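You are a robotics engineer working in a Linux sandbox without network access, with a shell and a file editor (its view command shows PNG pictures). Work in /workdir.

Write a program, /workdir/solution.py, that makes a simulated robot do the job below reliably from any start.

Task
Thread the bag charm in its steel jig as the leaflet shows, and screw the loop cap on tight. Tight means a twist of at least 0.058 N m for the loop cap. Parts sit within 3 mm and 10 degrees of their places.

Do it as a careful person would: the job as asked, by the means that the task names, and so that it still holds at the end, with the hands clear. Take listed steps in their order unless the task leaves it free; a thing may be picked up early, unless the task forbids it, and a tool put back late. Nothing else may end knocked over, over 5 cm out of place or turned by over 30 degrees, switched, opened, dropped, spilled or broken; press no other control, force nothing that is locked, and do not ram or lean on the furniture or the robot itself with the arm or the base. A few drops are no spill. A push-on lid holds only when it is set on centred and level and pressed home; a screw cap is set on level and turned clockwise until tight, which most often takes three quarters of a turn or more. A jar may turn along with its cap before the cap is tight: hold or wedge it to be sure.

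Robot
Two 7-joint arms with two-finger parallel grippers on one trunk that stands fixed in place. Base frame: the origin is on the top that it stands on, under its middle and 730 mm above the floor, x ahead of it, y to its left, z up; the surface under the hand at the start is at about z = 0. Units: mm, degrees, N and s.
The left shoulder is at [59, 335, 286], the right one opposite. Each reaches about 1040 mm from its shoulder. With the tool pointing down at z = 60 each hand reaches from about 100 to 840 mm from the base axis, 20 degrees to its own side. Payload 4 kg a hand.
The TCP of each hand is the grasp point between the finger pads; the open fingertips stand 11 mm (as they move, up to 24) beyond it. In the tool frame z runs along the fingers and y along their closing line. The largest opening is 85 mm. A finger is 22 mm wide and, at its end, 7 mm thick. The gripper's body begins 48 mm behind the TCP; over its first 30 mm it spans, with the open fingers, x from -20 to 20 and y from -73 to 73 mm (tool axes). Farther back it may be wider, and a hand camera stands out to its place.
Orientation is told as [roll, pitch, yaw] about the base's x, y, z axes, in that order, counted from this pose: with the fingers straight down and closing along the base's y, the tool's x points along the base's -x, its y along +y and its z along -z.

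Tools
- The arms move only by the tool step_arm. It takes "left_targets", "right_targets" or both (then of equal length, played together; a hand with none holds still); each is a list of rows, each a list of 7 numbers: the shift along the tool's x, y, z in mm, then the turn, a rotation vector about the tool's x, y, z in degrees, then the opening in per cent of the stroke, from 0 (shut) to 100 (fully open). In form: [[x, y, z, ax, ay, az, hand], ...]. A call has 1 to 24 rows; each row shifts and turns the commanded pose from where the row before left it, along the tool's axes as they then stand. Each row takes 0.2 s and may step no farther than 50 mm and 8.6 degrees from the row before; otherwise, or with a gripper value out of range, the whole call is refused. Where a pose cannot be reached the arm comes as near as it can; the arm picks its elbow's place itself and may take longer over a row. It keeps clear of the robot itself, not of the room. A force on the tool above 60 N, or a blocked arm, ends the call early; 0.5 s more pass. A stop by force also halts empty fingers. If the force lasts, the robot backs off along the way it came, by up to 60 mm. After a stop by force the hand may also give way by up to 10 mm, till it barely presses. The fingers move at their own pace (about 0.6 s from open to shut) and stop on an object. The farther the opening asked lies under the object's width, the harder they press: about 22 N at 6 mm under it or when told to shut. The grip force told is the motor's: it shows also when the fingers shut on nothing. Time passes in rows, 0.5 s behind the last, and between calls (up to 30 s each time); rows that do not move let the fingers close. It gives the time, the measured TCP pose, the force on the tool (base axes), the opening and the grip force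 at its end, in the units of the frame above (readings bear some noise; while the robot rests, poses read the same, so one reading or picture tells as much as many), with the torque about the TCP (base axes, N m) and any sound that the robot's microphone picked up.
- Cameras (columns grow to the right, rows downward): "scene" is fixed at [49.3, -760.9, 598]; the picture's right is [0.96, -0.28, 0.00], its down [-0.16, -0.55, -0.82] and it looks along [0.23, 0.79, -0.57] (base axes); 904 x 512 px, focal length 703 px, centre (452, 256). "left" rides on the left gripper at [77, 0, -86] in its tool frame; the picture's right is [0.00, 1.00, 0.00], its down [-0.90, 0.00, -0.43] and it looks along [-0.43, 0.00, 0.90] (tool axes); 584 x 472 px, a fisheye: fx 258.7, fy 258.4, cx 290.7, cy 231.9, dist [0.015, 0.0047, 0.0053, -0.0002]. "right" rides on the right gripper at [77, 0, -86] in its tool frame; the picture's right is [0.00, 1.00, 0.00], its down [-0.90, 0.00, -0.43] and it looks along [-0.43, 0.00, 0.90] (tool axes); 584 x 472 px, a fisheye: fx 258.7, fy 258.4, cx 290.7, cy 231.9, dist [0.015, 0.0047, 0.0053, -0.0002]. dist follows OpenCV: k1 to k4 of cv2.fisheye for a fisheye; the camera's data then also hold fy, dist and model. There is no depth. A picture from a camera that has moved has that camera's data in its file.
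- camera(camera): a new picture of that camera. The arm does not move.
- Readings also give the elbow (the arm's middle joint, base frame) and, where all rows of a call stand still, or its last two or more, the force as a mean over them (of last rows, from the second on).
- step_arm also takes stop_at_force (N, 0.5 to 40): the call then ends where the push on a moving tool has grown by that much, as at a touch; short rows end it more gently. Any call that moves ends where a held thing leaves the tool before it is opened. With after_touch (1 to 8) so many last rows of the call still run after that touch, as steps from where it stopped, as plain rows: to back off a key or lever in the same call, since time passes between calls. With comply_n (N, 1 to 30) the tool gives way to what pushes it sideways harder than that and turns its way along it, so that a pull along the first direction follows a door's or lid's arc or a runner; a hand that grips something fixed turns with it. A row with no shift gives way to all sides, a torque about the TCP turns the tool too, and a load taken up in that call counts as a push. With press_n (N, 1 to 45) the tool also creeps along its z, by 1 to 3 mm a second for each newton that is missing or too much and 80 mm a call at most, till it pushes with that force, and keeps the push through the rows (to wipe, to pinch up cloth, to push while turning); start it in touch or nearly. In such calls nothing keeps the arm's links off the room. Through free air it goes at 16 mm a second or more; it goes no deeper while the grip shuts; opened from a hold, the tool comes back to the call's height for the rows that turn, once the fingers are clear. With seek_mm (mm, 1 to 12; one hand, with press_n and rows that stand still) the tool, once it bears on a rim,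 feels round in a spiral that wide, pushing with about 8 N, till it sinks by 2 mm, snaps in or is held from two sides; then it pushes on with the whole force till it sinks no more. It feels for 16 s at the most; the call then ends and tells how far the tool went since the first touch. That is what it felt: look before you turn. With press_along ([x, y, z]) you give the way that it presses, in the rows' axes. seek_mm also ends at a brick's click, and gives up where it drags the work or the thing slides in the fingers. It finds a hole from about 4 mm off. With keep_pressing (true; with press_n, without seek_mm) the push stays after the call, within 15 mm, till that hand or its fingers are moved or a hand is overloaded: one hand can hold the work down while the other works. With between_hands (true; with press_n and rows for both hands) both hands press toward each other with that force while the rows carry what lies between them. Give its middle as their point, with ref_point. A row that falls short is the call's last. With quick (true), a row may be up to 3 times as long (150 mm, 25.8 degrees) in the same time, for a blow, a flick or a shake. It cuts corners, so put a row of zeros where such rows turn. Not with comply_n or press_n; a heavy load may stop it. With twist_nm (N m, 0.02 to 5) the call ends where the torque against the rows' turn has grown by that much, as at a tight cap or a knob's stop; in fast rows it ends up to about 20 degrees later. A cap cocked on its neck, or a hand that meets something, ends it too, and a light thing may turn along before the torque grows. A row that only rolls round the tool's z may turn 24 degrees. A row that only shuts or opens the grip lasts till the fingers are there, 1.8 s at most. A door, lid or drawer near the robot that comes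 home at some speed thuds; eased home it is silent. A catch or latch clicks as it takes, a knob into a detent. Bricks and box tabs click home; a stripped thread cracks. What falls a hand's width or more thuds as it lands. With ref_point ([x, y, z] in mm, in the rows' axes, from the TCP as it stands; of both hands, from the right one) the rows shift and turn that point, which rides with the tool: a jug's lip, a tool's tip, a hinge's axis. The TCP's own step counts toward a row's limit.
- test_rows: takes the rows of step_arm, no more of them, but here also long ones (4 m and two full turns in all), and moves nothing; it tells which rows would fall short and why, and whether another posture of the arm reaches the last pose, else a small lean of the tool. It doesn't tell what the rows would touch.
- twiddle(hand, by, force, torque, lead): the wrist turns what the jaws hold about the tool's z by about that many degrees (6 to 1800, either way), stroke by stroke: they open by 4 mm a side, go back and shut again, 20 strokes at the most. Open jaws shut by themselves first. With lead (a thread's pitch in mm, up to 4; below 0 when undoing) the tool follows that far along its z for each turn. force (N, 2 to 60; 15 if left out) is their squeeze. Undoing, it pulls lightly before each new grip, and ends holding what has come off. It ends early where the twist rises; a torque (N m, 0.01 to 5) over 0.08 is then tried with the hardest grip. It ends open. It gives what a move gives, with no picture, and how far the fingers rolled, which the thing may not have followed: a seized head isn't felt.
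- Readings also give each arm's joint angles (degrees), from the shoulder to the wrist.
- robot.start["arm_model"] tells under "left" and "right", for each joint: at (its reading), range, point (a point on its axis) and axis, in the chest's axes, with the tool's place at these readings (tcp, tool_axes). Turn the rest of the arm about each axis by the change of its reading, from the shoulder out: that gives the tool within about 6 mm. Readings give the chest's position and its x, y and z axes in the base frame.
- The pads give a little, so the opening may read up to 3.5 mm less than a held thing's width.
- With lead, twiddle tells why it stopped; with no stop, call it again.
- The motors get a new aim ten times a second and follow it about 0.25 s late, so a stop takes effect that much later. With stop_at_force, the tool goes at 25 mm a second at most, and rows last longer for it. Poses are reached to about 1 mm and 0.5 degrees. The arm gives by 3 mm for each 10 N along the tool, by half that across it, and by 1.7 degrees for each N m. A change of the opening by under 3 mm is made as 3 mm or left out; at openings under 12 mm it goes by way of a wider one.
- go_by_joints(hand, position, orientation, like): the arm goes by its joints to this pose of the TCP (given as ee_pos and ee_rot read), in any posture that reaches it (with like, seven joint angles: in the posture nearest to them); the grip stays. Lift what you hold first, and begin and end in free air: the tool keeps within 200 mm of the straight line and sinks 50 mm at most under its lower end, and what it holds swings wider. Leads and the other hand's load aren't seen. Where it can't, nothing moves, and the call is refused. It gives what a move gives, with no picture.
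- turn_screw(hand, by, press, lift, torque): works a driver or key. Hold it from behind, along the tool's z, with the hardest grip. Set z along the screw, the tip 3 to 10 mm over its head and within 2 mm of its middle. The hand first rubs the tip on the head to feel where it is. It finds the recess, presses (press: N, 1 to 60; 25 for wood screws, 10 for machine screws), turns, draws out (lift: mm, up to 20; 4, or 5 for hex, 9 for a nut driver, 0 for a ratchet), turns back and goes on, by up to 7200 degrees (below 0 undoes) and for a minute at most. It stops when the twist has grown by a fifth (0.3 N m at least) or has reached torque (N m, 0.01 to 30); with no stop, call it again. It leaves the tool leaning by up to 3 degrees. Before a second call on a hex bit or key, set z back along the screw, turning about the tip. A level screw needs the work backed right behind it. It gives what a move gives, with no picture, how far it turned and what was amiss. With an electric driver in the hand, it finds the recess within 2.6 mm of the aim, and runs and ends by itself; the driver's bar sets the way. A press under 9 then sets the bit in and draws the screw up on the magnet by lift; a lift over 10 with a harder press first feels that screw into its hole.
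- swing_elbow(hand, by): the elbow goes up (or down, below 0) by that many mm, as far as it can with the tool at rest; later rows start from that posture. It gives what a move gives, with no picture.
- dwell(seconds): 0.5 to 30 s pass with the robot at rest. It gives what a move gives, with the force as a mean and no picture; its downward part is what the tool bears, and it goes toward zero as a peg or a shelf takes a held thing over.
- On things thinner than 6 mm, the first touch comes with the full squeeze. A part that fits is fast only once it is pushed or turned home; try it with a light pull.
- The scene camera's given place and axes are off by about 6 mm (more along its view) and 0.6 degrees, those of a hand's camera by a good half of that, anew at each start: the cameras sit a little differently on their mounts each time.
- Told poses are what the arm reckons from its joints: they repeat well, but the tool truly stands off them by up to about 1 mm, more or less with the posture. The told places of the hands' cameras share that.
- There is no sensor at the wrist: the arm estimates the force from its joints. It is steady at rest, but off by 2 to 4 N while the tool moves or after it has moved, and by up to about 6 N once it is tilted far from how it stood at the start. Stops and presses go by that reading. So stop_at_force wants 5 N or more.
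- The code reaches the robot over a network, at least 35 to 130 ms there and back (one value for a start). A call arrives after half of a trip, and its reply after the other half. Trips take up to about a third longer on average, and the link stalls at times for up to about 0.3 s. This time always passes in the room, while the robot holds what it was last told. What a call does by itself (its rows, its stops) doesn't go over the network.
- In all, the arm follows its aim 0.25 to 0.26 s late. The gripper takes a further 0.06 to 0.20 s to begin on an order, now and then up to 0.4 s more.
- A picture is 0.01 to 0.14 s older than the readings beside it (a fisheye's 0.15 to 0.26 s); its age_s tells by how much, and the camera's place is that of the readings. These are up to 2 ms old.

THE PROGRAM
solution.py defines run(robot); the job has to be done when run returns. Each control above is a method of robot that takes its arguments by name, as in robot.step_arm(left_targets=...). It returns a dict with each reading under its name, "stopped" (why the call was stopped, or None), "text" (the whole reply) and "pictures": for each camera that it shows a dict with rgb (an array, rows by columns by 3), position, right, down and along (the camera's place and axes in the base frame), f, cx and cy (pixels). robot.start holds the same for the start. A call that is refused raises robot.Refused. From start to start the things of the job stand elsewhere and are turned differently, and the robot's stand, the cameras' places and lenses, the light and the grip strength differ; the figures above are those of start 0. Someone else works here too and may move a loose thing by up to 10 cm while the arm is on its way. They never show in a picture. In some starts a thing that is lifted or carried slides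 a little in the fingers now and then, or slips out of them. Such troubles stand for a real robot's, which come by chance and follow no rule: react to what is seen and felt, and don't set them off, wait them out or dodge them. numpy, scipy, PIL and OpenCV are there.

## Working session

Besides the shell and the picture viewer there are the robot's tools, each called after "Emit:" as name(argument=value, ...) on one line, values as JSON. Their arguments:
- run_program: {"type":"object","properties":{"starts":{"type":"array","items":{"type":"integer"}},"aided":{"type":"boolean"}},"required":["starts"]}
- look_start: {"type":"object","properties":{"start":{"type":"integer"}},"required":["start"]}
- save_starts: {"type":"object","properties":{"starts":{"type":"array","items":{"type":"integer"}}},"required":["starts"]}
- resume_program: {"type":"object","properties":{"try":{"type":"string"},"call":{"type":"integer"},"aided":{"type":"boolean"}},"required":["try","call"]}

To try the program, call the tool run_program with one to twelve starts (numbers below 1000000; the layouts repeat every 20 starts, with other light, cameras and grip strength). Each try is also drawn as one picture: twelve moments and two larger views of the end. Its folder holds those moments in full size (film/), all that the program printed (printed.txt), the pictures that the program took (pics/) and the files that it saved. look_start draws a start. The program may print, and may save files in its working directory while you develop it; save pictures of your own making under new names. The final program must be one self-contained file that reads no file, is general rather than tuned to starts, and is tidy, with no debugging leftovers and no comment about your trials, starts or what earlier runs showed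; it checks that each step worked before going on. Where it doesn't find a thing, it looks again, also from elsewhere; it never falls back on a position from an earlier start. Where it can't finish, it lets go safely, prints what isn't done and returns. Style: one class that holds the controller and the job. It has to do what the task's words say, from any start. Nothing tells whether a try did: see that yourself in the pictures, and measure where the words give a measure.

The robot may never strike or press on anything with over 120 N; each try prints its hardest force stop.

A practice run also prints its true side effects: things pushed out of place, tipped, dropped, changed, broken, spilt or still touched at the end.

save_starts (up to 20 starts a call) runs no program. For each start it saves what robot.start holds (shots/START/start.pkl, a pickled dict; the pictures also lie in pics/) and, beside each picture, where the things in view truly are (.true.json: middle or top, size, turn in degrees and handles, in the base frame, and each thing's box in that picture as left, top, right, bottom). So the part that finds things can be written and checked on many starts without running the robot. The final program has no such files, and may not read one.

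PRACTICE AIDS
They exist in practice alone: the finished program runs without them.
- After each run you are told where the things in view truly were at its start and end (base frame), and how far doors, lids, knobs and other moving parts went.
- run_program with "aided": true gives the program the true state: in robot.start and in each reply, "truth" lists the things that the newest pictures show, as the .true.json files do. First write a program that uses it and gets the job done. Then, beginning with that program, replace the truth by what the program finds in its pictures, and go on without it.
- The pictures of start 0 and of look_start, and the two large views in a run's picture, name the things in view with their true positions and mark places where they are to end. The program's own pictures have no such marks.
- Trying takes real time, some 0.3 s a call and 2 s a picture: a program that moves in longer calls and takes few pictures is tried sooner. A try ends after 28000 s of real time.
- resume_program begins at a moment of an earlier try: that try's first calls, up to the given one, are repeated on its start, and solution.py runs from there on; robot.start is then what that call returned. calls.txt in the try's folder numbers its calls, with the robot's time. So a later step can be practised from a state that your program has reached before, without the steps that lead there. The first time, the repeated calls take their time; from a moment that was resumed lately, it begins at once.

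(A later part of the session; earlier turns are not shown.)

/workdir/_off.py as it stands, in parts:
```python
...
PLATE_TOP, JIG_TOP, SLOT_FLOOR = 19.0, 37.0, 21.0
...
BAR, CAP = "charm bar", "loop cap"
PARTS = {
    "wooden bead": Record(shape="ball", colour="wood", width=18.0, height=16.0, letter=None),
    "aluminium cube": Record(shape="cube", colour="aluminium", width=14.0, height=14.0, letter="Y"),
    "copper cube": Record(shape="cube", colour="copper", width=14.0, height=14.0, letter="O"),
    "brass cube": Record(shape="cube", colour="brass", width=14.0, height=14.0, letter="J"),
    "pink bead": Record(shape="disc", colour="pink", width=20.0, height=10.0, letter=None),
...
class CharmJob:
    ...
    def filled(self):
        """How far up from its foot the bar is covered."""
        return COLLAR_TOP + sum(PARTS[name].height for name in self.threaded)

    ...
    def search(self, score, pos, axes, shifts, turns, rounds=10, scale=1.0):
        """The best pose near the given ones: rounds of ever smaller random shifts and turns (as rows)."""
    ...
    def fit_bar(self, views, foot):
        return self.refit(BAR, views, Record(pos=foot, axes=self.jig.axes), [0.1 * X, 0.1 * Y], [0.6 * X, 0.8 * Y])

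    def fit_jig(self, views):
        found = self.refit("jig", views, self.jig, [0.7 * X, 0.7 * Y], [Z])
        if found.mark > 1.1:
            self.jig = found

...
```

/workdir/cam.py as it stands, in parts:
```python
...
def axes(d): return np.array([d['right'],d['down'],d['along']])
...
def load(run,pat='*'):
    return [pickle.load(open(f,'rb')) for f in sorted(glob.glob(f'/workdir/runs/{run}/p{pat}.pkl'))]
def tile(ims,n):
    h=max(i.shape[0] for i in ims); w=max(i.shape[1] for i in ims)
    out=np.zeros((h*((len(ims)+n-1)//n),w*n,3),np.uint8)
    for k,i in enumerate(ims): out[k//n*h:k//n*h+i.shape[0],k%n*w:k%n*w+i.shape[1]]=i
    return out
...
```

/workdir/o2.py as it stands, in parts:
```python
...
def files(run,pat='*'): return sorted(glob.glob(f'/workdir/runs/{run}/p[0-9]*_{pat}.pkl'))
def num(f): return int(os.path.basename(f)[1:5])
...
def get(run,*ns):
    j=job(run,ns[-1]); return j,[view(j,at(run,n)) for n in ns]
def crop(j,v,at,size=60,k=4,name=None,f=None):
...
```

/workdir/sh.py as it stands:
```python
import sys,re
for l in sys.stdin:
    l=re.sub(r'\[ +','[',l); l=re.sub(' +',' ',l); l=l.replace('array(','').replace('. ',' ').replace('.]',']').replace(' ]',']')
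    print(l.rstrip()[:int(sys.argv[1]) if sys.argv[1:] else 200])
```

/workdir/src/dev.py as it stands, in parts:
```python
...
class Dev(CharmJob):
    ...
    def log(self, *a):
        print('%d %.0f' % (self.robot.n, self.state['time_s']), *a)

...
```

```bash
cd /workdir && for d in runs/011* runs/012* runs/013* runs/016* runs/017*; do echo "# $d"; tail -22 $d/log.txt | python3 sh.py 210; done
```

```text
# runs/011_start1
 cap -66.0 [140.0, 166.0] bar -89.0 jig -90.0 cube -89.0 0.0
 ['fingers rolled: 2.0', 'strokes: 2', 'stopped: the twist at the wrist rose to the torque asked for']
0.1 15
tw l [235.3 -7.8 167.3] err [-0.7 0.7 -0.7] F [0.5, -1.4, -0.9] -0.12 g 22.0 [53 20 -12 111 6 49 -48] the twist at the wrist rose to the torque asked for 869.6 {'fingers rolled': 2.0, 'strokes': 2}
 cap -72.0 [140.0, 166.0] bar -90.0 jig -90.0 cube -90.0 0.0
 ['fingers rolled: 2.0', 'strokes: 2', 'stopped: the twist at the wrist rose to the torque asked for']
0.15 30
tw l [235.3 -7.7 167.4] err [-0.7 0.8 -0.6] F [0.1, -2.1, -0.1] -0.11 g 22.0 [51 21 -15 111 7 49 -36] the twist at the wrist rose to the torque asked for 881.9 {'fingers rolled': 2.0, 'strokes': 2}
 cap -78.0 [140.0, 166.0] bar -90.0 jig -90.0 cube -90.0 0.1
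 ['fingers rolled: 2.0', 'strokes: 2', 'stopped: the twist at the wrist rose to the torque asked for']
0.2 30
tw l [235.1 -7.6 167.2] err [-0.9 0.9 -0.8] F [-0.5, -0.5, 0.1] -0.02 g 22.4 [48 21 -19 111 10 49 -22] the twist at the wrist rose to the torque asked for 893.8 {'fingers rolled': 17.0, 'strokes': 2}
 cap -87.0 [140.0, 166.0] bar -89.0 jig -90.0 cube -89.0 0.1
 ['fingers rolled: 17.0', 'strokes: 2', 'stopped: the twist at the wrist rose to the torque asked for']
0.3 60
tw l [234.5 -7.2 166.6] err [-1.5 1.3 -1.4] F [0.9, 0.1, -0.6] -0.04 g 22.4 [22 32 -58 110 33 56 104] 903.8 {'fingers rolled': 150.0, 'strokes': 2}
 cap -96.0 [140.0, 166.0] bar -92.0 jig -91.0 cube -93.0 0.1
 ['fingers rolled: 150.0', 'strokes: 2']
0.5 60
tw l [234.5 -7.3 167.4] err [-1.5 1.2 -0.6] F [0.1, 0.5, -2.7] -0.15 g 22.0 [18 37 -68 110 40 60 128] 923.5 {'fingers rolled': 150.0, 'strokes': 3}
 cap -101.0 [140.0, 166.0] bar -93.0 jig -91.0 cube -93.0 0.0
 ['fingers rolled: 150.0', 'strokes: 3']
# runs/012_start1
40 -170.8 tq [3 1 1 3] [-0.04, -0.05, -0.07] gap 3.8 cap 9.0 [139.0, 166.0] -91.0 -91.0 None None
48 -178.8 tq [-5 -6 -6 -7] [0.08, 0.06, 0.09] gap 3.8 cap 1.0 [139.0, 166.0] -91.0 -91.0 None None
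56 172.9 tq [2 2 2 4] [-0.06, -0.09, -0.07] gap 3.8 cap -7.0 [139.0, 166.0] -91.0 -91.0 None None
64 165.2 tq [27 29 26 27] [-0.2, -0.21, -0.2] gap 3.8 cap -14.0 [139.0, 166.0] -91.0 -91.0 None None
72 157.2 tq [9 1 2 3] [-0.25, -0.23, -0.23] gap 3.8 cap -22.0 [139.0, 166.0] -91.0 -91.0 None None
80 149.3 tq [-2 1 -1 -2] [-0.07, -0.04, -0.04] gap 3.8 cap -30.0 [139.0, 166.0] -92.0 -91.0 None None
88 141.1 tq [-1 -2 -3 -3] [-0.02, -0.02, -0.03] gap 3.8 cap -38.0 [140.0, 166.0] -92.0 -91.0 None None
96 133.1 tq [17 4 3 2] [-0.22, -0.21, -0.21] gap 3.8 cap -46.0 [140.0, 166.0] -92.0 -91.0 None None
104 125.0 tq [12 6 5 5] [-0.13, -0.13, -0.14] gap 3.8 cap -54.0 [140.0, 166.0] -93.0 -91.0 None None
112 117.3 tq [11 8 4 6] [-0.16, -0.14, -0.14] gap 3.8 cap -62.0 [140.0, 166.0] -93.0 -91.0 None None
120 109.3 tq [11 7 6 5] [-0.18, -0.19, -0.18] gap 3.8 cap -70.0 [140.0, 166.0] -93.0 -91.0 None None
128 101.4 tq [9 5 2 1] [-0.24, -0.24, -0.22] gap 3.8 cap -78.0 [140.0, 166.0] -93.0 -91.0 None None
136 93.3 tq [15 11 11 7] [-0.13, -0.14, -0.13] gap 4.5 cap -85.0 [140.0, 166.0] -93.0 -91.0 None None
144 85.5 tq [21 12 13 9] [-0.23, -0.25, -0.24] gap 4.5 cap -93.0 [140.0, 166.0] -93.0 -92.0 None None
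152 77.5 tq [11 6 3 2] [-0.01, -0.03, -0.02] gap 4.5 cap -101.0 [140.0, 166.0] -93.0 -92.0 None None
160 69.4 tq [28 21 20 17] [-0.21, -0.22, -0.2] gap 4.5 cap -109.0 [140.0, 166.0] -93.0 -92.0 None None
168 61.5 tq [29 24 21 20] [-0.1, -0.08, -0.08] gap 4.5 cap -117.0 [140.0, 166.0] -94.0 -93.0 None None
176 53.6 tq [28 19 17 14] [-0.18, -0.19, -0.19] gap 4.5 cap -124.0 [140.0, 166.0] -95.0 -94.0 None None
184 45.6 tq [32 24 21 18] [-0.11, -0.1, -0.11] gap 4.5 cap -132.0 [139.0, 166.0] -95.0 -94.0 None None
192 37.9 tq [40 36 31 25] [-0.08, -0.09, -0.1] gap 4.5 cap -140.0 [140.0, 166.0] -98.0 -97.0 None None
200 29.6 tq [28 21 17 15] [-0.09, -0.07, -0.08] gap 4.5 cap -148.0 [140.0, 166.0] -102.0 -100.0 None None
208 21.6 tq [14 14 10 6] [0.05, 0.06, 0.07] gap 4.9 cap -154.0 [140.0, 166.0] -104.0 -103.0 None None
# runs/013_start6
start l [236 40.3 188] err [0 0 0] F [0.1, -0.2, 0.3] -0.09 g 17.5 [58 13 -1 116 0 51 31] 147.9 {'arm_model': {'left': {'at': [-12.54, 28.86, -43.8, 85.81, 20.48, 73.5, 146.45], 'range': [[-175.0, 175.0], [-126
[0 0 0] at [-0.1 0.9 -11.9] False [0.6 0.3 -17.4] [0.9, -0.9, 2.1] 3 [145.0, 163.0] bar [233.0, 41.0, 84.0] 3 [236.0, 41.0, 23.0] 151.6
[1 0 0] at [1.3 0.9 -11] True [1.3 0.5 -20.6] [0.4, -0.2, 0.0] 4 [142.0, 160.0] bar [236.0, 41.0, 84.0] 0 [236.0, 41.0, 23.0] 155.9
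[2 0 0] at [1.6 0.4 -11.1] True [2.5 0.8 -20.3] [0.5, -1.1, -0.7] 4 [142.0, 160.0] bar [237.0, 41.0, 84.0] 1 [236.0, 41.0, 23.0] 160.1
[3 0 0] at [3.2 0.4 -11] False [3.2 0.2 -16.2] [-0.1, -0.7, -0.8] 6 [146.0, 165.0] bar [236.0, 41.0, 84.0] 0 [236.0, 41.0, 23.0] 164.5
[-1 -0 -0] at [-1.1 0.8 -11.1] True [-0.9 0.8 -19.7] [0.5, -0.2, -1.4] 6 [143.0, 161.0] bar [235.0, 41.0, 84.0] 0 [236.0, 41.0, 23.0] 168.5
[-2 -0 -0] at [-2.4 0.5 -10.8] False [-2.3 0.3 -15.8] [-0.9, -0.5, 0.8] 6 [147.0, 165.0] bar [236.0, 41.0, 84.0] 0 [236.0, 41.0, 23.0] 172.6
[-3 -0 -0] at [-2.3 0.7 -10.8] False [-3 0.7 -15.6] [-1.1, -0.6, 0.6] 6 [147.0, 165.0] bar [236.0, 41.0, 84.0] 0 [236.0, 41.0, 23.0] 176.7
[0 0 0] at [0 1 -11.4] True [0.1 0.4 -20.1] [-0.2, 0.2, -0.1] 6 [143.0, 161.0] bar [236.0, 41.0, 84.0] 0 [236.0, 41.0, 23.0] 180.7
[0 1 0] at [-0.2 2.1 -10.9] True [-0.2 1.5 -20.5] [0.0, -0.5, 0.4] 6 [142.0, 161.0] bar [236.0, 41.0, 84.0] 0 [236.0, 41.0, 23.0] 185.0
[0 2 0] at [0.5 2.7 -11] False [0.4 2.2 -16.5] [0.8, -0.3, 0.0] 7 [146.0, 165.0] bar [236.0, 41.0, 84.0] 0 [236.0, 41.0, 23.0] 189.2
[0 3 0] at [0.7 3.7 -10.8] False [0.2 3.6 -16.6] [0.0, -0.7, -0.5] 8 [146.0, 165.0] bar [236.0, 41.0, 84.0] 0 [236.0, 41.0, 23.0] 193.6
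[-0 -1 -0] at [-0.2 -0.1 -11.1] True [0.2 -0.5 -19.6] [0.3, -0.6, -0.7] 8 [143.0, 162.0] bar [236.0, 41.0, 84.0] 0 [236.0, 41.0, 23.0] 197.6
[-0 -2 -0] at [0.1 -1.5 -11.2] False [-0.1 -1.6 -16.1] [-0.4, 0.1, 1.2] 8 [146.0, 166.0] bar [236.0, 41.0, 84.0] 0 [236.0, 41.0, 23.0] 201.8
[-0 -3 -0] at [0.1 -2.7 -10.7] False [0.1 -3.2 -16.3] [0.4, -0.7, 0.5] 8 [147.0, 166.0] bar [236.0, 41.0, 84.0] 0 [236.0, 41.0, 23.0] 205.9
seek [3 0 0] [-5.8 -1.3 -88.8] [5.1, -1.8, 5.0] 2 [78.0, 95.0] bar [231.0, 40.0, 84.0] 3 [234.0, 41.0, 23.0] 229.7 ["left joints allow a turn about the tool's z of: [220.0, -260.0]", 'the left tool went since t
seek [-3 -0 -0] [-3.1 0.8 -25.4] [0.1, 0.5, 0.4] 22 [142.0, 165.0] bar [232.0, 40.0, 84.0] 2 [234.0, 41.0, 23.0] 239.4 ["left joints allow a turn about the tool's z of: [230.0, -260.0]", 'the left tool went sin
seek [0 3 0] [-3 3.3 -91.6] [0.1, 0.4, 0.8] 59 [76.0, 104.0] bar [231.0, 35.0, 85.0] 7 [234.0, 41.0, 23.0] 254.7 ["left joints allow a turn about the tool's z of: [220.0, -260.0]", 'the left tool went since the
seek [-0 -3 -0] [-0.9 -6 -93] [-0.4, -0.3, -0.7] 49 [75.0, 104.0] bar [232.0, 45.0, 85.0] 5 [234.0, 41.0, 23.0] 270.7 ["left joints allow a turn about the tool's z of: [220.0, -260.0]", 'the left tool went sinc
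# runs/016_start0
 twiddle 494 ['fingers rolled: 135.0', 'strokes: 2'] [63.9, 25.0, 20.4, 103.5, -10.5, 53.3, -84.0]
495 1102 tw ('bead', [337.0, -9.0, 23.0], -90.0, 0) ('char', [337.0, -9.0, 84.0], -92.0, 0) ('loop', [337.0, -9.0, 154.0], -91.0, 0) [336.1 -8.1 167.9] [0.9, -0.4, -0.2] -0.04 [64 25 20 104 -10 53 -84]
 twiddle 497 ['fingers rolled: 135.0', 'strokes: 2'] [62.9, 24.7, 19.3, 103.8, -10.0, 53.0, -84.1]
498 1117 tw ('bead', [337.0, -9.0, 23.0], -90.0, 0) ('char', [337.0, -9.0, 84.0], -92.0, 0) ('loop', [337.0, -9.0, 153.0], 134.0, 0) [335.8 -9.9 168.3] [0.6, 0.1, -0.8] 0.03 [63 25 19 104 -10 53 -84]
 twiddle 500 ['fingers rolled: 135.0', 'strokes: 2'] [63.7, 24.9, 20.4, 103.7, -10.7, 53.2, -83.8]
501 1133 tw ('bead', [337.0, -9.0, 23.0], -90.0, 0) ('char', [337.0, -9.0, 84.0], -92.0, 0) ('loop', [337.0, -9.0, 153.0], 0.0, 0) [336 -9 168] [0.9, 0.1, 0.8] -0.06 [64 25 20 104 -11 53 -84]
 twiddle 503 ['fingers rolled: 135.0', 'strokes: 2'] [63.1, 24.7, 19.3, 103.9, -10.1, 53.1, -84.2]
504 1148 tw ('bead', [337.0, -9.0, 23.0], -90.0, 0) ('char', [336.0, -9.0, 84.0], -91.0, 1) ('loop', [335.0, -9.0, 153.0], -134.0, 1) [334.4 -9.5 167.9] [1.1, 0.0, -0.1] -0.06 [63 25 19 104 -10 53 -84]
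 STOP 506 twiddle the twist at the wrist rose to the torque asked for
 twiddle 506 ['fingers rolled: 98.0', 'strokes: 3', 'stopped: the twist at the wrist rose to the torque asked for'] [54.6, 24.2, 7.4, 103.6, -3.7, 52.1, -9.1]
507 1171 tw ('bead', [338.0, -9.0, 23.0], -90.0, 0) ('char', [338.0, -9.0, 84.0], -89.0, 0) ('loop', [337.0, -9.0, 153.0], 119.0, 0) [335.8 -8.7 167.9] [-0.1, -0.5, -0.1] 0.05 [55 24 7 104 -4 52 -9]
514 1182 turn 0 [0.07 0.04 0.07] ('bead', [338.0, -9.0, 23.0], -90.0, 0) ('char', [337.0, -9.0, 84.0], -89.0, 1) ('loop', [336.0, -9.0, 153.0], 119.0, 1) [353.2 45 34] [1.1, 0.5, 15.5] -0.2 [2 60 -1 124 -85 60 
519 1190 turn 8 [0.03 0.03 0.01] ('bead', [338.0, -9.0, 23.0], -90.0, 0) ('char', [337.0, -9.0, 84.0], -92.0, 1) ('loop', [336.0, -9.0, 153.0], 116.0, 1) [353.2 45.1 34] [1.2, 0.6, 15.4] -0.22 [2 60 -1 124 -85 
524 1197 turn 16 [0.01 0 0] ('bead', [338.0, -9.0, 23.0], -90.0, 0) ('char', [337.0, -9.0, 84.0], -92.0, 1) ('loop', [336.0, -9.0, 153.0], 115.0, 1) [353.2 45.1 34] [1.4, 0.3, 15.3] -0.22 [2 60 -1 124 -85 60 95
529 1204 turn 24 [0.1 0.11 0.1] ('bead', [338.0, -9.0, 23.0], -90.0, 0) ('char', [337.0, -9.0, 84.0], -92.0, 1) ('loop', [336.0, -9.0, 153.0], 115.0, 1) [353.2 45.1 34] [1.4, 0.5, 15.3] -0.32 [2 60 -1 124 -85 6
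534 1211 turn 32 [0.03 -0.02 0] ('bead', [338.0, -9.0, 23.0], -90.0, 0) ('char', [337.0, -9.0, 84.0], -92.0, 0) ('loop', [337.0, -9.0, 153.0], 111.0, 0) [353.2 45.1 34] [0.7, 1.0, 15.4] -0.13 [2 60 -1 124 -85 6
539 1219 turn 40 [0.01 -0.02 -0.02] ('bead', [338.0, -9.0, 23.0], -90.0, 0) ('char', [337.0, -9.0, 84.0], -92.0, 0) ('loop', [336.0, -9.0, 153.0], 109.0, 1) [353.2 45.1 34] [1.0, 0.7, 15.5] -0.17 [2 60 -1 124 -
544 1226 turn 48 [0.08 0.09 0.06] ('bead', [338.0, -9.0, 23.0], -90.0, 0) ('char', [337.0, -9.0, 84.0], -92.0, 0) ('loop', [337.0, -9.0, 153.0], 107.0, 0) [353.3 45.1 34] [1.8, 1.0, 15.7] -0.46 [2 60 -1 124 -85
549 1233 turn 56 [0.08 0.07 0.07] ('bead', [338.0, -9.0, 23.0], -90.0, 0) ('char', [338.0, -9.0, 84.0], -92.0, 0) ('loop', [338.0, -9.0, 153.0], 107.0, 0) [353.3 45.1 34] [0.9, 1.5, 15.8] -0.37 [2 60 -1 124 -85
554 1240 turn 64 [-0.03 -0.01 0] ('bead', [338.0, -9.0, 23.0], -90.0, 0) ('char', [337.0, -9.0, 84.0], -92.0, 0) ('loop', [337.0, -9.0, 153.0], 107.0, 0) [353.3 45.1 34] [1.2, 1.6, 15.8] -0.43 [2 60 -1 124 -85 
[np.float64(-0.05), np.float64(-0.04), np.float64(-0.04)]
558 1248 open ('bead', [338.0, -9.0, 23.0], -90.0, 0) ('char', [338.0, -9.0, 84.0], -92.0, 0) ('loop', [338.0, -9.0, 153.0], 107.0, 0) [353.3 45.1 34] [1.2, 0.5, 15.5] -0.18 [2 60 -1 124 -85 60 95]
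# runs/017_start0
[1 0.1 -0.5 0.06 0.13 -0.13]
561 1256 free ('bead', [338.0, -9.0, 23.0], -90.0, 0) ('char', [338.0, -9.0, 84.0], -92.0, 0) ('loop', [338.0, -9.0, 153.0], 107.0, 0) [353.3 44.9 33.6] [1.3, 0.6, 15.6] -0.2 [2 60 -1 124 -85 60 95]
0 hand yaw -73.2 [-0.13, -0.47] -0.15 -0.2 [1.2, 0.7, 15.5] gap 3.9 18.8 [107.0, -92.0, -90.0, 167.0] [140.0, 166.0] [125.0, 140.0]
6 hand yaw -78.7 [-0.01, -0.2] -0.08 -0.42 [1.0, 1.6, 15.8] gap 3.9 18.6 [103.0, -92.0, -90.0, 167.0] [140.0, 166.0] [125.0, 140.0]
12 hand yaw -84.8 [-0.01, -0.45] -0.03 -0.21 [1.3, 0.6, 15.5] gap 3.9 19.3 [97.0, -92.0, -90.0, 167.0] [140.0, 166.0] [125.0, 140.0]
18 hand yaw -90.9 [0.01, -0.17] -0.04 -0.41 [1.0, 1.6, 15.8] gap 4.4 18.5 [91.0, -92.0, -90.0, 167.0] [140.0, 166.0] [125.0, 140.0]
24 hand yaw -96.9 [0.08, -0.33] 0.03 -0.46 [1.9, 1.0, 15.7] gap 4.4 18.7 [85.0, -92.0, -90.0, 166.0] [140.0, 166.0] [125.0, 140.0]
30 hand yaw -102.8 [0.13, -0.44] 0.07 -0.17 [1.1, 0.7, 15.5] gap 4.4 18.5 [80.0, -92.0, -90.0, 166.0] [140.0, 166.0] [125.0, 140.0]
36 hand yaw -108.6 [0.08, -0.16] 0.08 -0.39 [1.0, 1.6, 16.3] gap 4.7 19.2 [76.0, -92.0, -90.0, 166.0] [140.0, 166.0] [125.0, 140.0]
42 hand yaw -114.5 [0.11, -0.35] 0.09 -0.46 [1.3, 1.2, 15.6] gap 4.7 19.1 [72.0, -92.0, -90.0, 166.0] [140.0, 166.0] [125.0, 140.0]
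48 hand yaw -120.6 [0.08, -0.43] 0.04 -0.19 [1.4, 0.7, 15.5] gap 5.7 20.7 [68.0, -92.0, -90.0, 166.0] [140.0, 166.0] [125.0, 140.0]
54 hand yaw -126.8 [0.13, -0.15] 0.09 -0.39 [0.8, 1.4, 15.9] gap 6.0 20.6 [66.0, -92.0, -90.0, 166.0] [140.0, 166.0] [125.0, 140.0]
60 hand yaw -132.8 [0.16, -0.44] 0.09 -0.16 [1.2, 1.1, 15.6] gap 6.8 21.1 [63.0, -92.0, -90.0, 166.0] [140.0, 166.0] [125.0, 140.0]
66 hand yaw -138.7 [0.22, -0.25] 0.16 -0.17 [0.7, 1.2, 15.6] gap 7.3 22.2 [61.0, -92.0, -90.0, 166.0] [140.0, 166.0] [125.0, 140.0]
72 hand yaw -144.5 [0.21, -0.35] 0.16 -0.48 [1.7, 1.1, 15.6] gap 8.1 21.7 [60.0, -92.0, -90.0, 166.0] [140.0, 166.0] [125.0, 140.0]
[1 -0.2 -0.2 0.14 0.21 0]
603 1300 open ('bead', [338.0, -9.0, 23.0], -90.0, 0) ('char', [338.0, -9.0, 84.0], -92.0, 0) ('loop', [338.0, -9.0, 153.0], 60.0, 0) [353.4 45 33.6] [2.0, 0.8, 15.7] -0.49 [2 60 -1 124 -85 60 95]
```

```bash
cd /workdir && for d in runs/018_start* runs/014_start0; do awk -v d=${d#runs/} '/==/{n=$4} /held/{h=$0; sub(/ +held/,"",h)} /pecks/{if(h!=""){p=$0; sub(/.*pecks/,"",p); print substr(d,10),substr(n,1,4),h,substr(p,1,40); h=""}}' $d/log.txt; done | sed 's/T yaw [-0-9]* //; s/turn//; s/true/T/' | python3 sh.py 150
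```

```text
1 wood 85 200 [5.3 0 20.2] -> [5.2 -0 20] [0.8 1.1 -0.6] m 2.18 T [6.7 0.1 19.8] tilt 0 [0.5 0.5 -9.4]
1 alum 118 259 [6 -0 21] -> [5.9 -0 20.9] [0 -1.9 0] m 1.74 T [6.5 -0 20.8] tilt 0 [-0 0.4 -9.8]
1 copp 161 349 [3.5 0 20.2] -> [3.3 0 20.1] [-0 -1.9 0] m 2.55 T [3.8 -0.2 19.9] tilt 0 [-0.4 -0 -9.5]
1 bras 217 488 [-6.3 0 20.4] -> [-6.8 -0 19.9] [-0 -3.7 0] m 2.58 T [-5.9 -0 20.2] tilt 0 [0.5 0.2 -9.4]
1 pink 271 637 [5.3 0 22.2] -> [5.3 0 22.2] [0 0.9 -0] m 2.14 T [5.7 -0.6 22.7] tilt 1 [0 -0.1 -9.4]
1 teal 304 715 [-0.4 -0 18.2] -> [-0.6 0 18.3] [0.8 0.8 -0.7] m 2.51 T [0.4 0.2 18.2] tilt 0 [0.4 -0 -9.2]
1 loop 501 1130 [7.3 0 20.2] -> [7.5 0 20.2] [0 5.5 0] m 2.07 T [7.3 -0.5 18.8] tilt 1 [-0.3 0.1 -6.6]
10 wood 84 189 [-0.1 0 17.5] -> [-0.3 -0 17.2] [-25.6 0.1 0.4] m 0.58 T [-14.4 0.1 22.5] tilt 21 [-0.5 -0.5 -8.9]
10 wood 214 512 [4.3 0 19.3] -> [4.4 -0 19.5] [0.8 0.6 0.4] m 2.20 T [4.8 1.4 20.2] tilt 3 [0.3 0.3 -9.4]
10 alum 248 580 [1.9 0 19.3] -> [2.2 0 22.1] [0 -1.1 0] m 1.87 T [3.2 -0.3 22.9] tilt 2 [0.1 0.5 -9.4]
10 copp 281 638 [3.7 0 20.4] -> [3.4 -0 20.1] [-0 1.3 0] m 2.23 T [4.1 -0.8 19.7] tilt 0 [0.2 0.4 -9.7]
10 bras 398 904 [-0.1 -0 18.2] -> [-0.3 0 17.9] [-0 1.3 -0] m 2.18 T [0.4 0.4 17.7] tilt 0 [0 0.4 -9.6]
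10 pink 434 964 [-0.2 -0 20.3] -> [-0.5 0 19.9] [0 1.1 0] m 1.89 T [0.5 0.2 18.5] tilt 1 [-0.1 0.3 -9.5]
10 teal 508 1129 [1.3 0 19.4] -> [0.2 0 19.7] [0.7 2.1 2.5] m 2.50 T [-0.1 0.4 19] tilt 0 [-0.6 -0.5 -9]
10 loop 543 1193 [7 0 20] -> [8 -0 20] [-0 7.2 -0] m 2.07 T [4.7 -0.6 23.8] tilt 3 [-0.4 -0.3 -0] [1 0.3 0.2] [0.1 0
10 loop 774 1663 [7.1 0 19.4] -> [7.6 -0 19.5] [0 -27.9 -0] m 1.89 T [95.5 -8.4 82.9] tilt 175 [0.3 0.2 -6.4]
2 wood 84 191 [4.6 0 19.2] -> [5.3 0 19.3] [0.8 -2.4 0.5] m 2.11 T [4.8 -0.1 19.7] tilt 3 [0.4 0.2 -8.5]
2 alum 117 251 [3.1 -0 19.9] -> [3.2 -0 19.7] [0 -3.5 0] m 2.17 T [2.9 -0.8 20] tilt 1 [0.1 0.3 -9.4]
2 copp 153 325 [-6 -0 20.4] -> [-6.5 -0 20.4] [-0 -3.2 -0] m 2.31 T [-5.7 -0.4 20.6] tilt 180 [-0.1 -0.4 -9.2]
2 bras 199 412 [3.7 0 20.3] -> [3.4 -0 20.2] [0 0.4 -0] m 2.38 T [3.9 -0.3 19.9] tilt 1 [0.6 0.1 -9.8]
2 pink 231 464 [4.8 0 22.2] -> [4.9 0 22.2] [-0 -0.2 -0] m 2.12 T [4.8 -0.1 22] tilt 0 [-0.3 -0.7 -9.4]
2 teal 263 521 [3.3 0 19.9] -> [3 0 20] [0.6 0.4 -0.4] m 2.74 T [3 -0.7 19.9] tilt 0 [-0.1 0.1 -9.6]
2 loop 301 596 [-6.1 0 20.2] -> [-6.2 -0 20.2] [0 -3.3 -0] m 2.30 T [-6.8 -0.1 20.1] tilt 0 [0.1 0.1 -5.2]
3 wood 86 214 [0.1 0 17.4] -> [-0.3 0 17.4] [-0.2 1.9 1.4] m 2.29 T [1 -0.2 17.5] tilt 1 [0.3 0.3 -9.3]
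4 wood 102 243 [7 0 20.6] -> [6.7 0 20.3] [1.2 0.5 1.7] m 2.18 T [7.9 -0.1 18.8] tilt 1 [0 -0.2 -8.9]
4 alum 156 356 [-0.3 -0 18.6] -> [-1.2 -0 18.5] [-0 0.8 0] m 1.73 T [-0.9 -0.7 20] tilt 0 [0.2 0.6 -8.9]
4 copp 190 412 [1.8 0 20.2] -> [1.2 -0 20.1] [0 1.6 -0] m 2.28 T [2.1 -0.3 20.1] tilt 0 [0.2 -0.3 -9]
5 wood 87 205 [0.8 -0 18.5] -> [0.3 0 18.6] [1 2.4 -0.4] m 2.50 T [0.7 -0.1 18.3] tilt 0 [-0.4 -0.4 -9.2]
5 alum 121 270 [5.9 0 20.4] -> [5.5 0 20.1] [-0 3.7 0] m 1.92 T [5.1 -0.3 20] tilt 0 [-0 0 -9.2]
5 copp 158 335 [0.3 -0 18.2] -> [0.3 -0 18] [0 -0.2 -0] m 2.03 T [0.8 0.3 18.4] tilt 0 [-0.1 0.2 -8.6]
5 bras 201 413 [-0.4 -0 18.5] -> [-0.2 -0 18.5] [-0 -0.3 0] m 2.55 T [-0.5 -0.6 19] tilt 0 [0.5 0.3 -8.7]
5 pink 237 493 [7.4 -0 22.3] -> [7 -0 22] [0 -0.9 0] m 1.85 T [6.8 0.2 22.4] tilt 0 [0.1 0.1 -9.7]
5 teal 273 573 [-3.2 -0 20.3] -> [-3.6 -0 20.3] [0.2 3.3 0.4] m 2.27 T [-3.3 0 20.3] tilt 0 [-0.5 -0.5 -9.2]
6 wood 98 237 [5.6 0 18.6] -> [5.3 -0 18.5] [-1.2 -6.9 -0.8] m 1.96 T [5.7 0.1 19.6] tilt 10 [0 -1 -9.4]
6 alum 136 312 [2 -0 19.4] -> [1.3 0 19.4] [0 -3.1 -0] m 1.60 T [1 0.3 19.3] tilt 0 [-0.6 0.4 -9.2]
6 copp 170 374 [6.1 0 20.5] -> [6.2 0 20.5] [-0 -0.9 0] m 2.40 T [6.4 -0.3 20.2] tilt 0 [-0.1 -0 -9]
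6 bras 218 464 [1.7 -0 19.4] -> [1.3 0 19.3] [-0 -2.6 0] m 2.19 T [1.4 -0.1 19.2] tilt 1 [-0.5 -0.5 -9.1]
6 pink 256 540 [6.8 0 21.2] -> [6.9 0 21] [0 0.6 -0] m 1.98 T [6.4 -0.5 21.6] tilt 1 [-0.3 -0 -8.9]
6 teal 292 612 [-0.2 -0 17.7] -> [-0.6 0 17.7] [-0.1 3.1 0.6] m 2.44 T [-0.1 -0.2 17] tilt 0 [0 -0.2 -9.1]
6 loop 326 676 [7.4 -0 19.6] -> [7.4 0 19.5] [0 -0.2 -0] m 1.94 T [8.6 0.1 18.8] tilt 0 [0.3 0.2 -1] [-1 -0.2 -1] [1.3
7 wood 84 165 [1.2 0 18.6] -> [0.9 -0 18.6] [0.6 1.4 -0.2] m 2.35 T [0.9 -0 18.2] tilt 0 [0.3 -0.6 -8.9]
8 wood 90 184 [1 -0 18.7] -> [0.9 -0 18.7] [-1.9 1.3 -0.4] m 2.23 T [1.1 0.2 18.6] tilt 1 [0.3 0.1 -9.3]
9 wood 85 204 [0.3 -0 17.2] -> [0.4 -0 17.7] [1.5 0.6 0.2] m 2.15 T [0.5 0 16.9] tilt 1 [0.1 0.3 -9]
9 alum 119 267 [1.3 -0 19.5] -> [0.9 0 19.3] [-0 -2.5 0] m 1.96 T [1.2 0.1 19.7] tilt 0 [0.5 0 -8.7]
9 copp 156 354 [3.5 0 20.3] -> [3.5 -0 20.3] [-0 -2.2 0] m 2.65 T [4 0 20.2] tilt 1 [-0.6 0.1 -10]
9 bras 232 554 [6.9 0 21.4] -> [6.4 -0 21.4] [-0 3.7 0] m 2.51 T [7 0.3 21.5] tilt 0 [0.4 -1.2 -9.1]
9 pink 267 617 [3.3 0 21.7] -> [3.3 -0 21.7] [0 0.5 -0] m 2.17 T [3 0.2 21.3] tilt 0 [-0.6 0.4 -9.3]
9 teal 306 696 [7 -0 16.3] -> [7.2 -0 16.4] [-0.3 2.3 0.5] m 2.40 T [7.4 -0.5 17.3] tilt 4 [-0.4 -0.1 -9.3]
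9 loop 344 773 [-7.1 0 19.7] -> [-8.1 0 19.6] [-0 -9.2 -0] m 2.19 T [-6.3 -0.5 18.7] tilt 0 [0.2 -0.4 0.2] [-1.4 0.5 -4.6]
0 wood 83 185 [1 -0 18.6] -> [0.2 -0 18.5] [10.9 5.4 -1.2] m 2.04 T [-0.3 65.7 18.9] tilt 9 [-0.3 0.1 -10.3]
0 alum 123 263 [-1.7 0 18.8] -> [-1.6 -0 18.8] [0 0.3 -0] m 1.79 T [-1.4 65.7 19] tilt 0 [-0.3 0.1 -9]
0 copp 156 328 [2.3 0 19.3] -> [1.6 -0 19.2] [-0 -1.7 -0] m 2.34 T [1.6 64.3 20.3] tilt 0 [-0.1 -0.3 -9.1]
0 bras 204 427 [3.1 0 20.1] -> [3 0 19.9] [-0 3.5 -0] m 2.09 T [2.6 65.7 21.1] tilt 0 [0.1 0.4 -9.8]
0 pink 241 494 [2.7 0 20.4] -> [2.6 0 20.3] [-0 0.6 -0] m 2.14 T [2.8 65 20.3] tilt 0 [-0.1 -0.1 -9.1]
0 teal 275 552 [1.5 -0 19.6] -> [1 -0 19.6] [3.3 2.7 0.2] m 2.39 T [2.5 66.8 19.9] tilt 0 [-0.1 -0.2 -9.6]
0 loop 441 941 [5.4 0 19.9] -> [5.8 -0 20] [0 -0.9 0] m 2.21 T [5.8 65.4 19.6] tilt 1 [-0.2 -0.1 -5.9]
```

```bash
cd /workdir && python3 - <<'E'
import re,glob,collections
S=collections.defaultdict(list);F=collections.defaultdict(list)
for d in glob.glob('runs/018_start*'):
    for l in open(d+'/log.txt'):
        if '==' in l: n=l.split()[3]
        m=re.search(r'shows seated (\w+) col (\S+) .* m (\S+) tilt \S+ yaw (\S+) .*T yaw (\S+) tilt (\S+)',l)
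        if m: S[n].append('%s/%s/%s,%d'%(m[2][1:],m[3],m[4],(int(m[5])+45)%90-45))
        m=re.search(r'fit (\w+) \w+ .* m (\S+) .*err \[(.*?)\]',l)
        if m: F[m[1],max(abs(float(x)) for x in m[3].split())<14].append(float(m[2]))
for n in S: print(n,*S[n])
for k in sorted(F): print(k,len(F[k]),sorted(F[k])[:4],sorted(F[k])[-4:])
E
grep -h "bar tip" runs/018_start*/log.txt | sed 's/.* m \([0-9.]*\) jig.*\] *[-0-9.]* \([0-9.]*\) .*/\1/' | sort | tr '\n' ' '
```

```text
wooden .80/1.55/-1,14 .91/1.50/1,42 .76/1.40/-1,-18 .76/1.45/-0,44 .01/0.74/1,-3 .76/1.26/-1,11 .87/1.43/-2,10 .43/0.93/1,2 .90/1.49/1,34 .80/1.20/-2,-33 .93/1.33/2,1
aluminium .95/1.46/0,1 .97/1.14/1,0 .00/1.02/1,0 .99/1.43/0,1 .99/0.98/0,1 .97/1.55/-0,0 .98/0.84/2,0
copper .91/2.05/-1,-1 .81/1.84/0,0 .88/1.41/1,0 .65/1.03/-1,0 .81/1.53/0,-1 .86/1.45/-1,0 .83/1.61/0,0
brass .87/1.68/-0,0 .89/1.52/-0,0 .88/1.27/0,0 .85/1.42/1,0 .15/1.50/0,0 .79/1.92/-0,0
pink .55/1.41/-0,12 .65/1.11/1,-44 .98/1.44/0,24 .70/1.30/1,-10 .77/1.43/-1,23 .89/1.37/-1,-7
teal .82/1.65/1,-9 .71/1.43/-1,-22 .36/1.12/6,19 .60/1.46/1,19 .80/1.39/-1,-43 .88/2.06/2,15
loop .85/2.03/-26,-31 .00/0.04/-37,-21 .81/1.76/64,36 .72/1.77/39,-36 .59/2.25/136,-44
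('aluminium', False) 1 [0.79] [0.79]
('aluminium', True) 31 [1.21, 1.29, 1.3, 1.31] [1.85, 1.92, 1.93, 1.99]
('brass', False) 36 [0.84, 0.85, 0.86, 0.87] [1.22, 1.24, 1.24, 1.28]
('brass', True) 15 [1.36, 1.82, 1.99, 2.01] [2.18, 2.18, 2.2, 2.33]
('copper', True) 7 [1.79, 1.93, 1.96, 1.97] [1.97, 2.0, 2.09, 2.1]
('loop', False) 21 [1.08, 1.09, 1.2, 1.21] [1.61, 1.62, 1.68, 1.82]
('loop', True) 30 [1.8, 1.81, 1.82, 1.83] [2.32, 2.32, 2.35, 2.45]
('pink', False) 32 [0.62, 0.81, 0.87, 0.91] [1.31, 1.37, 1.47, 1.62]
('pink', True) 7 [1.65, 1.69, 1.73, 1.74] [1.74, 1.81, 1.86, 1.86]
('teal', True) 6 [2.38, 2.39, 2.39, 2.48] [2.39, 2.48, 2.63, 2.71]
('wooden', True) 13 [1.3, 1.55, 1.64, 1.67] [2.04, 2.13, 2.35, 2.39]
0.55 0.87 0.91 0.97 0.99 1.06 1.06 1.07 1.08 1.08 1.10 1.10 1.10 1.11 1.12 1.12 1.13 1.13 1.14 1.15 1.15 1.15 1.15 1.16 1.16 1.18 1.19 1.19 1.19 1.21 1.24 1.25 1.25 1.25 1.26 1.27 1.28 1.30 1.31 1.31 1.31 1.32 1.32 1.32 1.33 1.33 1.36 1.38 1.40 1.41 1.42 1.42 1.45 1.46 1.47 1.48 1.48 1.50 1.52 1.52 1.61 1.62 1.71 1.72 1.72 1.76 1.77 1.77 1.86 
```

```bash
cd /workdir && cat > t_bar2.py <<'E'
from o2 import *
import _off
out=[]
for hf in sorted(glob.glob('runs/018_start*/h*.pkl')):
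    run=hf.split('/')[1]; name,ns,held=pickle.load(open(hf,'rb'))
    j,vs=get(run,*ns)
    if not j.threaded: continue
    j.fit_jig(vs); foot=j.jig.pos+SLOT_FLOOR*Z
    r=[]
    base=CharmJob.outline
    for w,ww in ((0,1),(0.3,1),(1,0.01)):
        def outl(n,w=w):
            o=base(j,n)
            if n==BAR and w:
                o[:,3:6]*=ww
                t=base(j,j.threaded[-1]); t[:,2]+=j.filled()-PARTS[j.threaded[-1]].height/2; t[:,3:6]*=w; o=np.concatenate([o,t])
            return o
        j.outline=outl
        f=j.fit_bar(vs,foot); r.append('%5.1f %4.1f %.2f'%(*(f.axes[:2,2]*127),f.mark))
    T=vs[0].T.get(BAR) or vs[1].T.get(BAR)
    print(run[9:],name[:4],' | '.join(r),T and (np.array(T['centre'])-foot)[:2].round(1)*2,T and T['tilt'],'tz %.1f'%vs[0].tool[1][2,2])
E
python3 t_bar2.py
```

```text
1 alum  -0.6 -1.3 0.96 |  -0.8 -1.2 1.04 |  -3.1 -1.0 1.49 [ 0.6 -2. ] 0 tz -0.9
1 copp  -0.6 -0.3 0.91 |  -0.8 -0.2 1.07 |  -1.2  0.5 1.40 [ 0.4 -2. ] 0 tz -1.0
1 bras   0.9 -0.3 1.77 |   0.9 -0.5 1.55 |   2.2 -0.9 1.25 [ 0.2 -1.4] 1 tz -0.9
1 pink   2.6 -0.5 0.99 |   2.2 -0.5 1.31 |   1.9 -0.5 1.73 [ 3.8 -1.8] 2 tz -1.0
1 teal   0.1 -0.0 1.31 |   0.4 -0.1 1.30 |   0.7 -0.7 1.30 [-1.  -1.2] 0 tz -1.0
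1 loop   0.5  0.2 1.72 |   0.5  0.1 1.87 |   0.6  0.1 1.90 [ 2.  -0.6] 0 tz -0.7
10 alum  -0.2 -0.2 1.06 |  -0.1 -0.3 1.15 |   0.1 -2.0 1.50 [ 1.4 -2.6] 0 tz -1.0
10 copp   0.8  0.1 1.10 |   0.7  0.0 1.21 |   0.7 -0.6 1.45 [1.2 0.4] 0 tz -1.0
10 bras  -0.0  0.7 1.16 |   0.2  0.7 1.29 |   1.2  0.3 1.52 [1.2 2.4] 0 tz -1.0
10 pink   0.1  0.8 1.15 |   0.1  0.5 1.37 |  -0.1 -0.0 1.64 [1.6 2. ] 0 tz -1.0
10 teal   1.1  1.0 1.15 |   0.7  0.9 1.29 |   0.2  0.8 1.41 [ 1.6 -0. ] 0 tz -1.0
10 loop   0.8  0.7 1.70 |   0.8  0.8 1.80 |   0.8  0.8 1.78 [1.4 0.6] 0 tz -0.7
10 loop   8.9  3.4 0.55 |   8.5  3.4 0.24 |  -5.0 -0.6 0.23 [89.4 94.4] 175 tz -0.7
2 alum   0.0 -0.9 1.12 |   0.0 -0.8 1.21 |  -0.9  0.1 1.59 [ 1.4 -0.2] 0 tz -1.0
2 copp   0.5 -1.7 1.48 |   0.7 -1.5 1.45 |   1.3 -1.0 1.49 [ 2.2 -1.8] 0 tz -0.5
2 bras   0.7  0.1 1.42 |   0.4  0.2 1.48 |  -0.2  1.0 1.68 [ 1.8 -1. ] 0 tz -1.0
2 pink   0.1 -0.3 1.24 |   0.2  0.1 1.48 |   0.1  0.4 1.80 [ 1.4 -0.8] 0 tz -1.0
2 teal   0.6 -0.1 1.31 |   0.2 -0.6 1.45 |   0.1 -0.8 1.59 [ 1.  -0.8] 0 tz -1.0
2 loop  -1.5 -2.0 1.12 |  -1.2 -1.9 1.63 |  -0.5 -1.2 2.24 [ 1. -2.] 0 tz -0.5
4 alum   0.4  0.1 1.09 |   0.2  0.1 1.18 |   1.0  1.6 1.53 [-0.2  0.2] 0 tz -1.0
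4 copp   3.0  0.2 1.11 |   3.0  0.0 1.25 |   2.3 -0.7 1.59 [2.2 0.8] 1 tz -1.0
5 alum   0.6  0.5 1.42 |   0.6  0.5 1.43 |  -1.3  1.0 1.57 [0.2 0.4] 0 tz -0.9
5 copp  -0.3  0.1 0.87 |  -0.2  0.0 1.01 |   0.3  0.2 1.25 [-0.2 -0.2] 0 tz -1.0
5 bras  -0.3  0.4 1.27 |  -0.1  0.2 1.37 |   0.3 -0.0 1.50 [-1.   0.6] 0 tz -1.0
5 pink   1.7  0.9 1.32 |   1.7  0.6 1.48 |   1.8  0.2 1.72 [0.6 0.8] 0 tz -0.9
5 teal   1.0  0.3 1.45 |   1.0  0.2 1.40 |   0.9 -0.1 1.33 [0.8 0.4] 0 tz -1.0
6 alum  -0.3 -0.6 1.13 |  -0.2 -0.7 1.20 |  -0.1 -1.8 1.47 [ 1.  -1.6] 0 tz -1.0
6 copp   0.8  0.0 1.72 |   0.7  0.1 1.59 |   0.3  0.9 1.41 [0.8 0.4] 0 tz -0.9
6 bras   3.7 -0.2 1.19 |   4.0 -0.2 1.34 |   4.4 -0.3 1.54 [ 2.8 -0.4] 1 tz -1.0
6 pink   0.4  0.1 1.61 |   0.4 -0.1 1.67 |   0.2 -0.3 1.68 [-0.4  0. ] 0 tz -0.9
6 teal   0.4  0.2 1.36 |   0.4  0.3 1.38 |   0.3  0.5 1.34 [-0.8  0.8] 0 tz -1.0
6 loop  -4.8  0.0 1.15 |  -0.5  0.5 1.22 |   1.0  0.6 1.56 [-2.4  0.6] 0 tz -0.7
9 alum  -0.2  0.3 1.19 |  -0.3  0.2 1.25 |  -2.1 -1.1 1.60 [ 1.  -0.2] 0 tz -1.0
9 copp  -0.4  0.1 1.16 |  -0.5  0.1 1.27 |  -0.9  0.4 1.48 [0.8 0.2] 0 tz -1.0
9 bras  -0.8  0.8 1.32 |  -0.8  0.8 1.46 |  -0.9  0.8 1.66 [1.2 0.4] 0 tz -0.9
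9 pink  -0.2 -0.1 1.41 |  -0.3 -0.4 1.55 |  -0.5 -1.2 1.83 [1.2 0.4] 0 tz -1.0
9 teal   0.6  0.6 1.76 |   0.6  0.6 1.78 |   0.2  1.0 1.79 [2.6 1.8] 0 tz -0.6
9 loop  -1.6  0.1 1.77 |  -2.1  0.1 2.00 |  -2.8  0.4 2.21 [0.8 1. ] 1 tz -0.7
```

```bash
cd /workdir && cat > t_b.py <<'E'
from o2 import *
ims=[]
for run in ('018_start1','018_start10'):
    fs=files(run)
    sel=[f for f in fs if 'sight_bar' in f][2:4]+[f for f in fs if 'stand_bar' in f]+[f for f in fs if 'look_closely' in f][:3]
    if run.endswith('10'): sel=[f for f in fs if num(f)>590]
    k=0
    for f in sel:
        j,(v,)=get(run,num(f))
        if BAR not in v.T: continue
        c=np.array(v.T[BAR]['centre'])
        if np.linalg.norm(v.eye-c)>(260 if run.endswith('1') else 170): continue
        print(v.n,v.T[BAR]); ims.append(crop(j,v,c-20*Z*(v.T[BAR]['tilt']<30),200,2)); k+=1
        if k==3: break
cv2.imwrite('v.png',tile(ims,3))
E
python3 t_b.py
```

```text
42 {'name': 'charm bar', 'centre': [328.0, 116.0, 72.0], 'size': [22.0, 12.0, 127.0], 'yaw': -90.0, 'tilt': 0, 'foot_top_z': [9.0, 136.0]}
45 {'name': 'charm bar', 'centre': [328.0, 116.0, 72.0], 'size': [22.0, 12.0, 127.0], 'yaw': -90.0, 'tilt': 0, 'foot_top_z': [9.0, 136.0]}
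57 {'name': 'charm bar', 'centre': [238.0, -9.0, 84.0], 'size': [22.0, 12.0, 127.0], 'yaw': -90.0, 'tilt': 2, 'foot_top_z': [21.0, 148.0]}
616 {'name': 'charm bar', 'centre': [377.0, 146.0, 17.0], 'size': [22.0, 12.0, 127.0], 'yaw': 2.0, 'tilt': 89, 'foot_top_z': [5.0, 30.0]}
620 {'name': 'charm bar', 'centre': [377.0, 146.0, 17.0], 'size': [22.0, 12.0, 127.0], 'yaw': 2.0, 'tilt': 89, 'foot_top_z': [5.0, 30.0]}
630 {'name': 'charm bar', 'centre': [377.0, 146.0, 17.0], 'size': [22.0, 12.0, 127.0], 'yaw': 2.0, 'tilt': 89, 'foot_top_z': [5.0, 30.0]}
```

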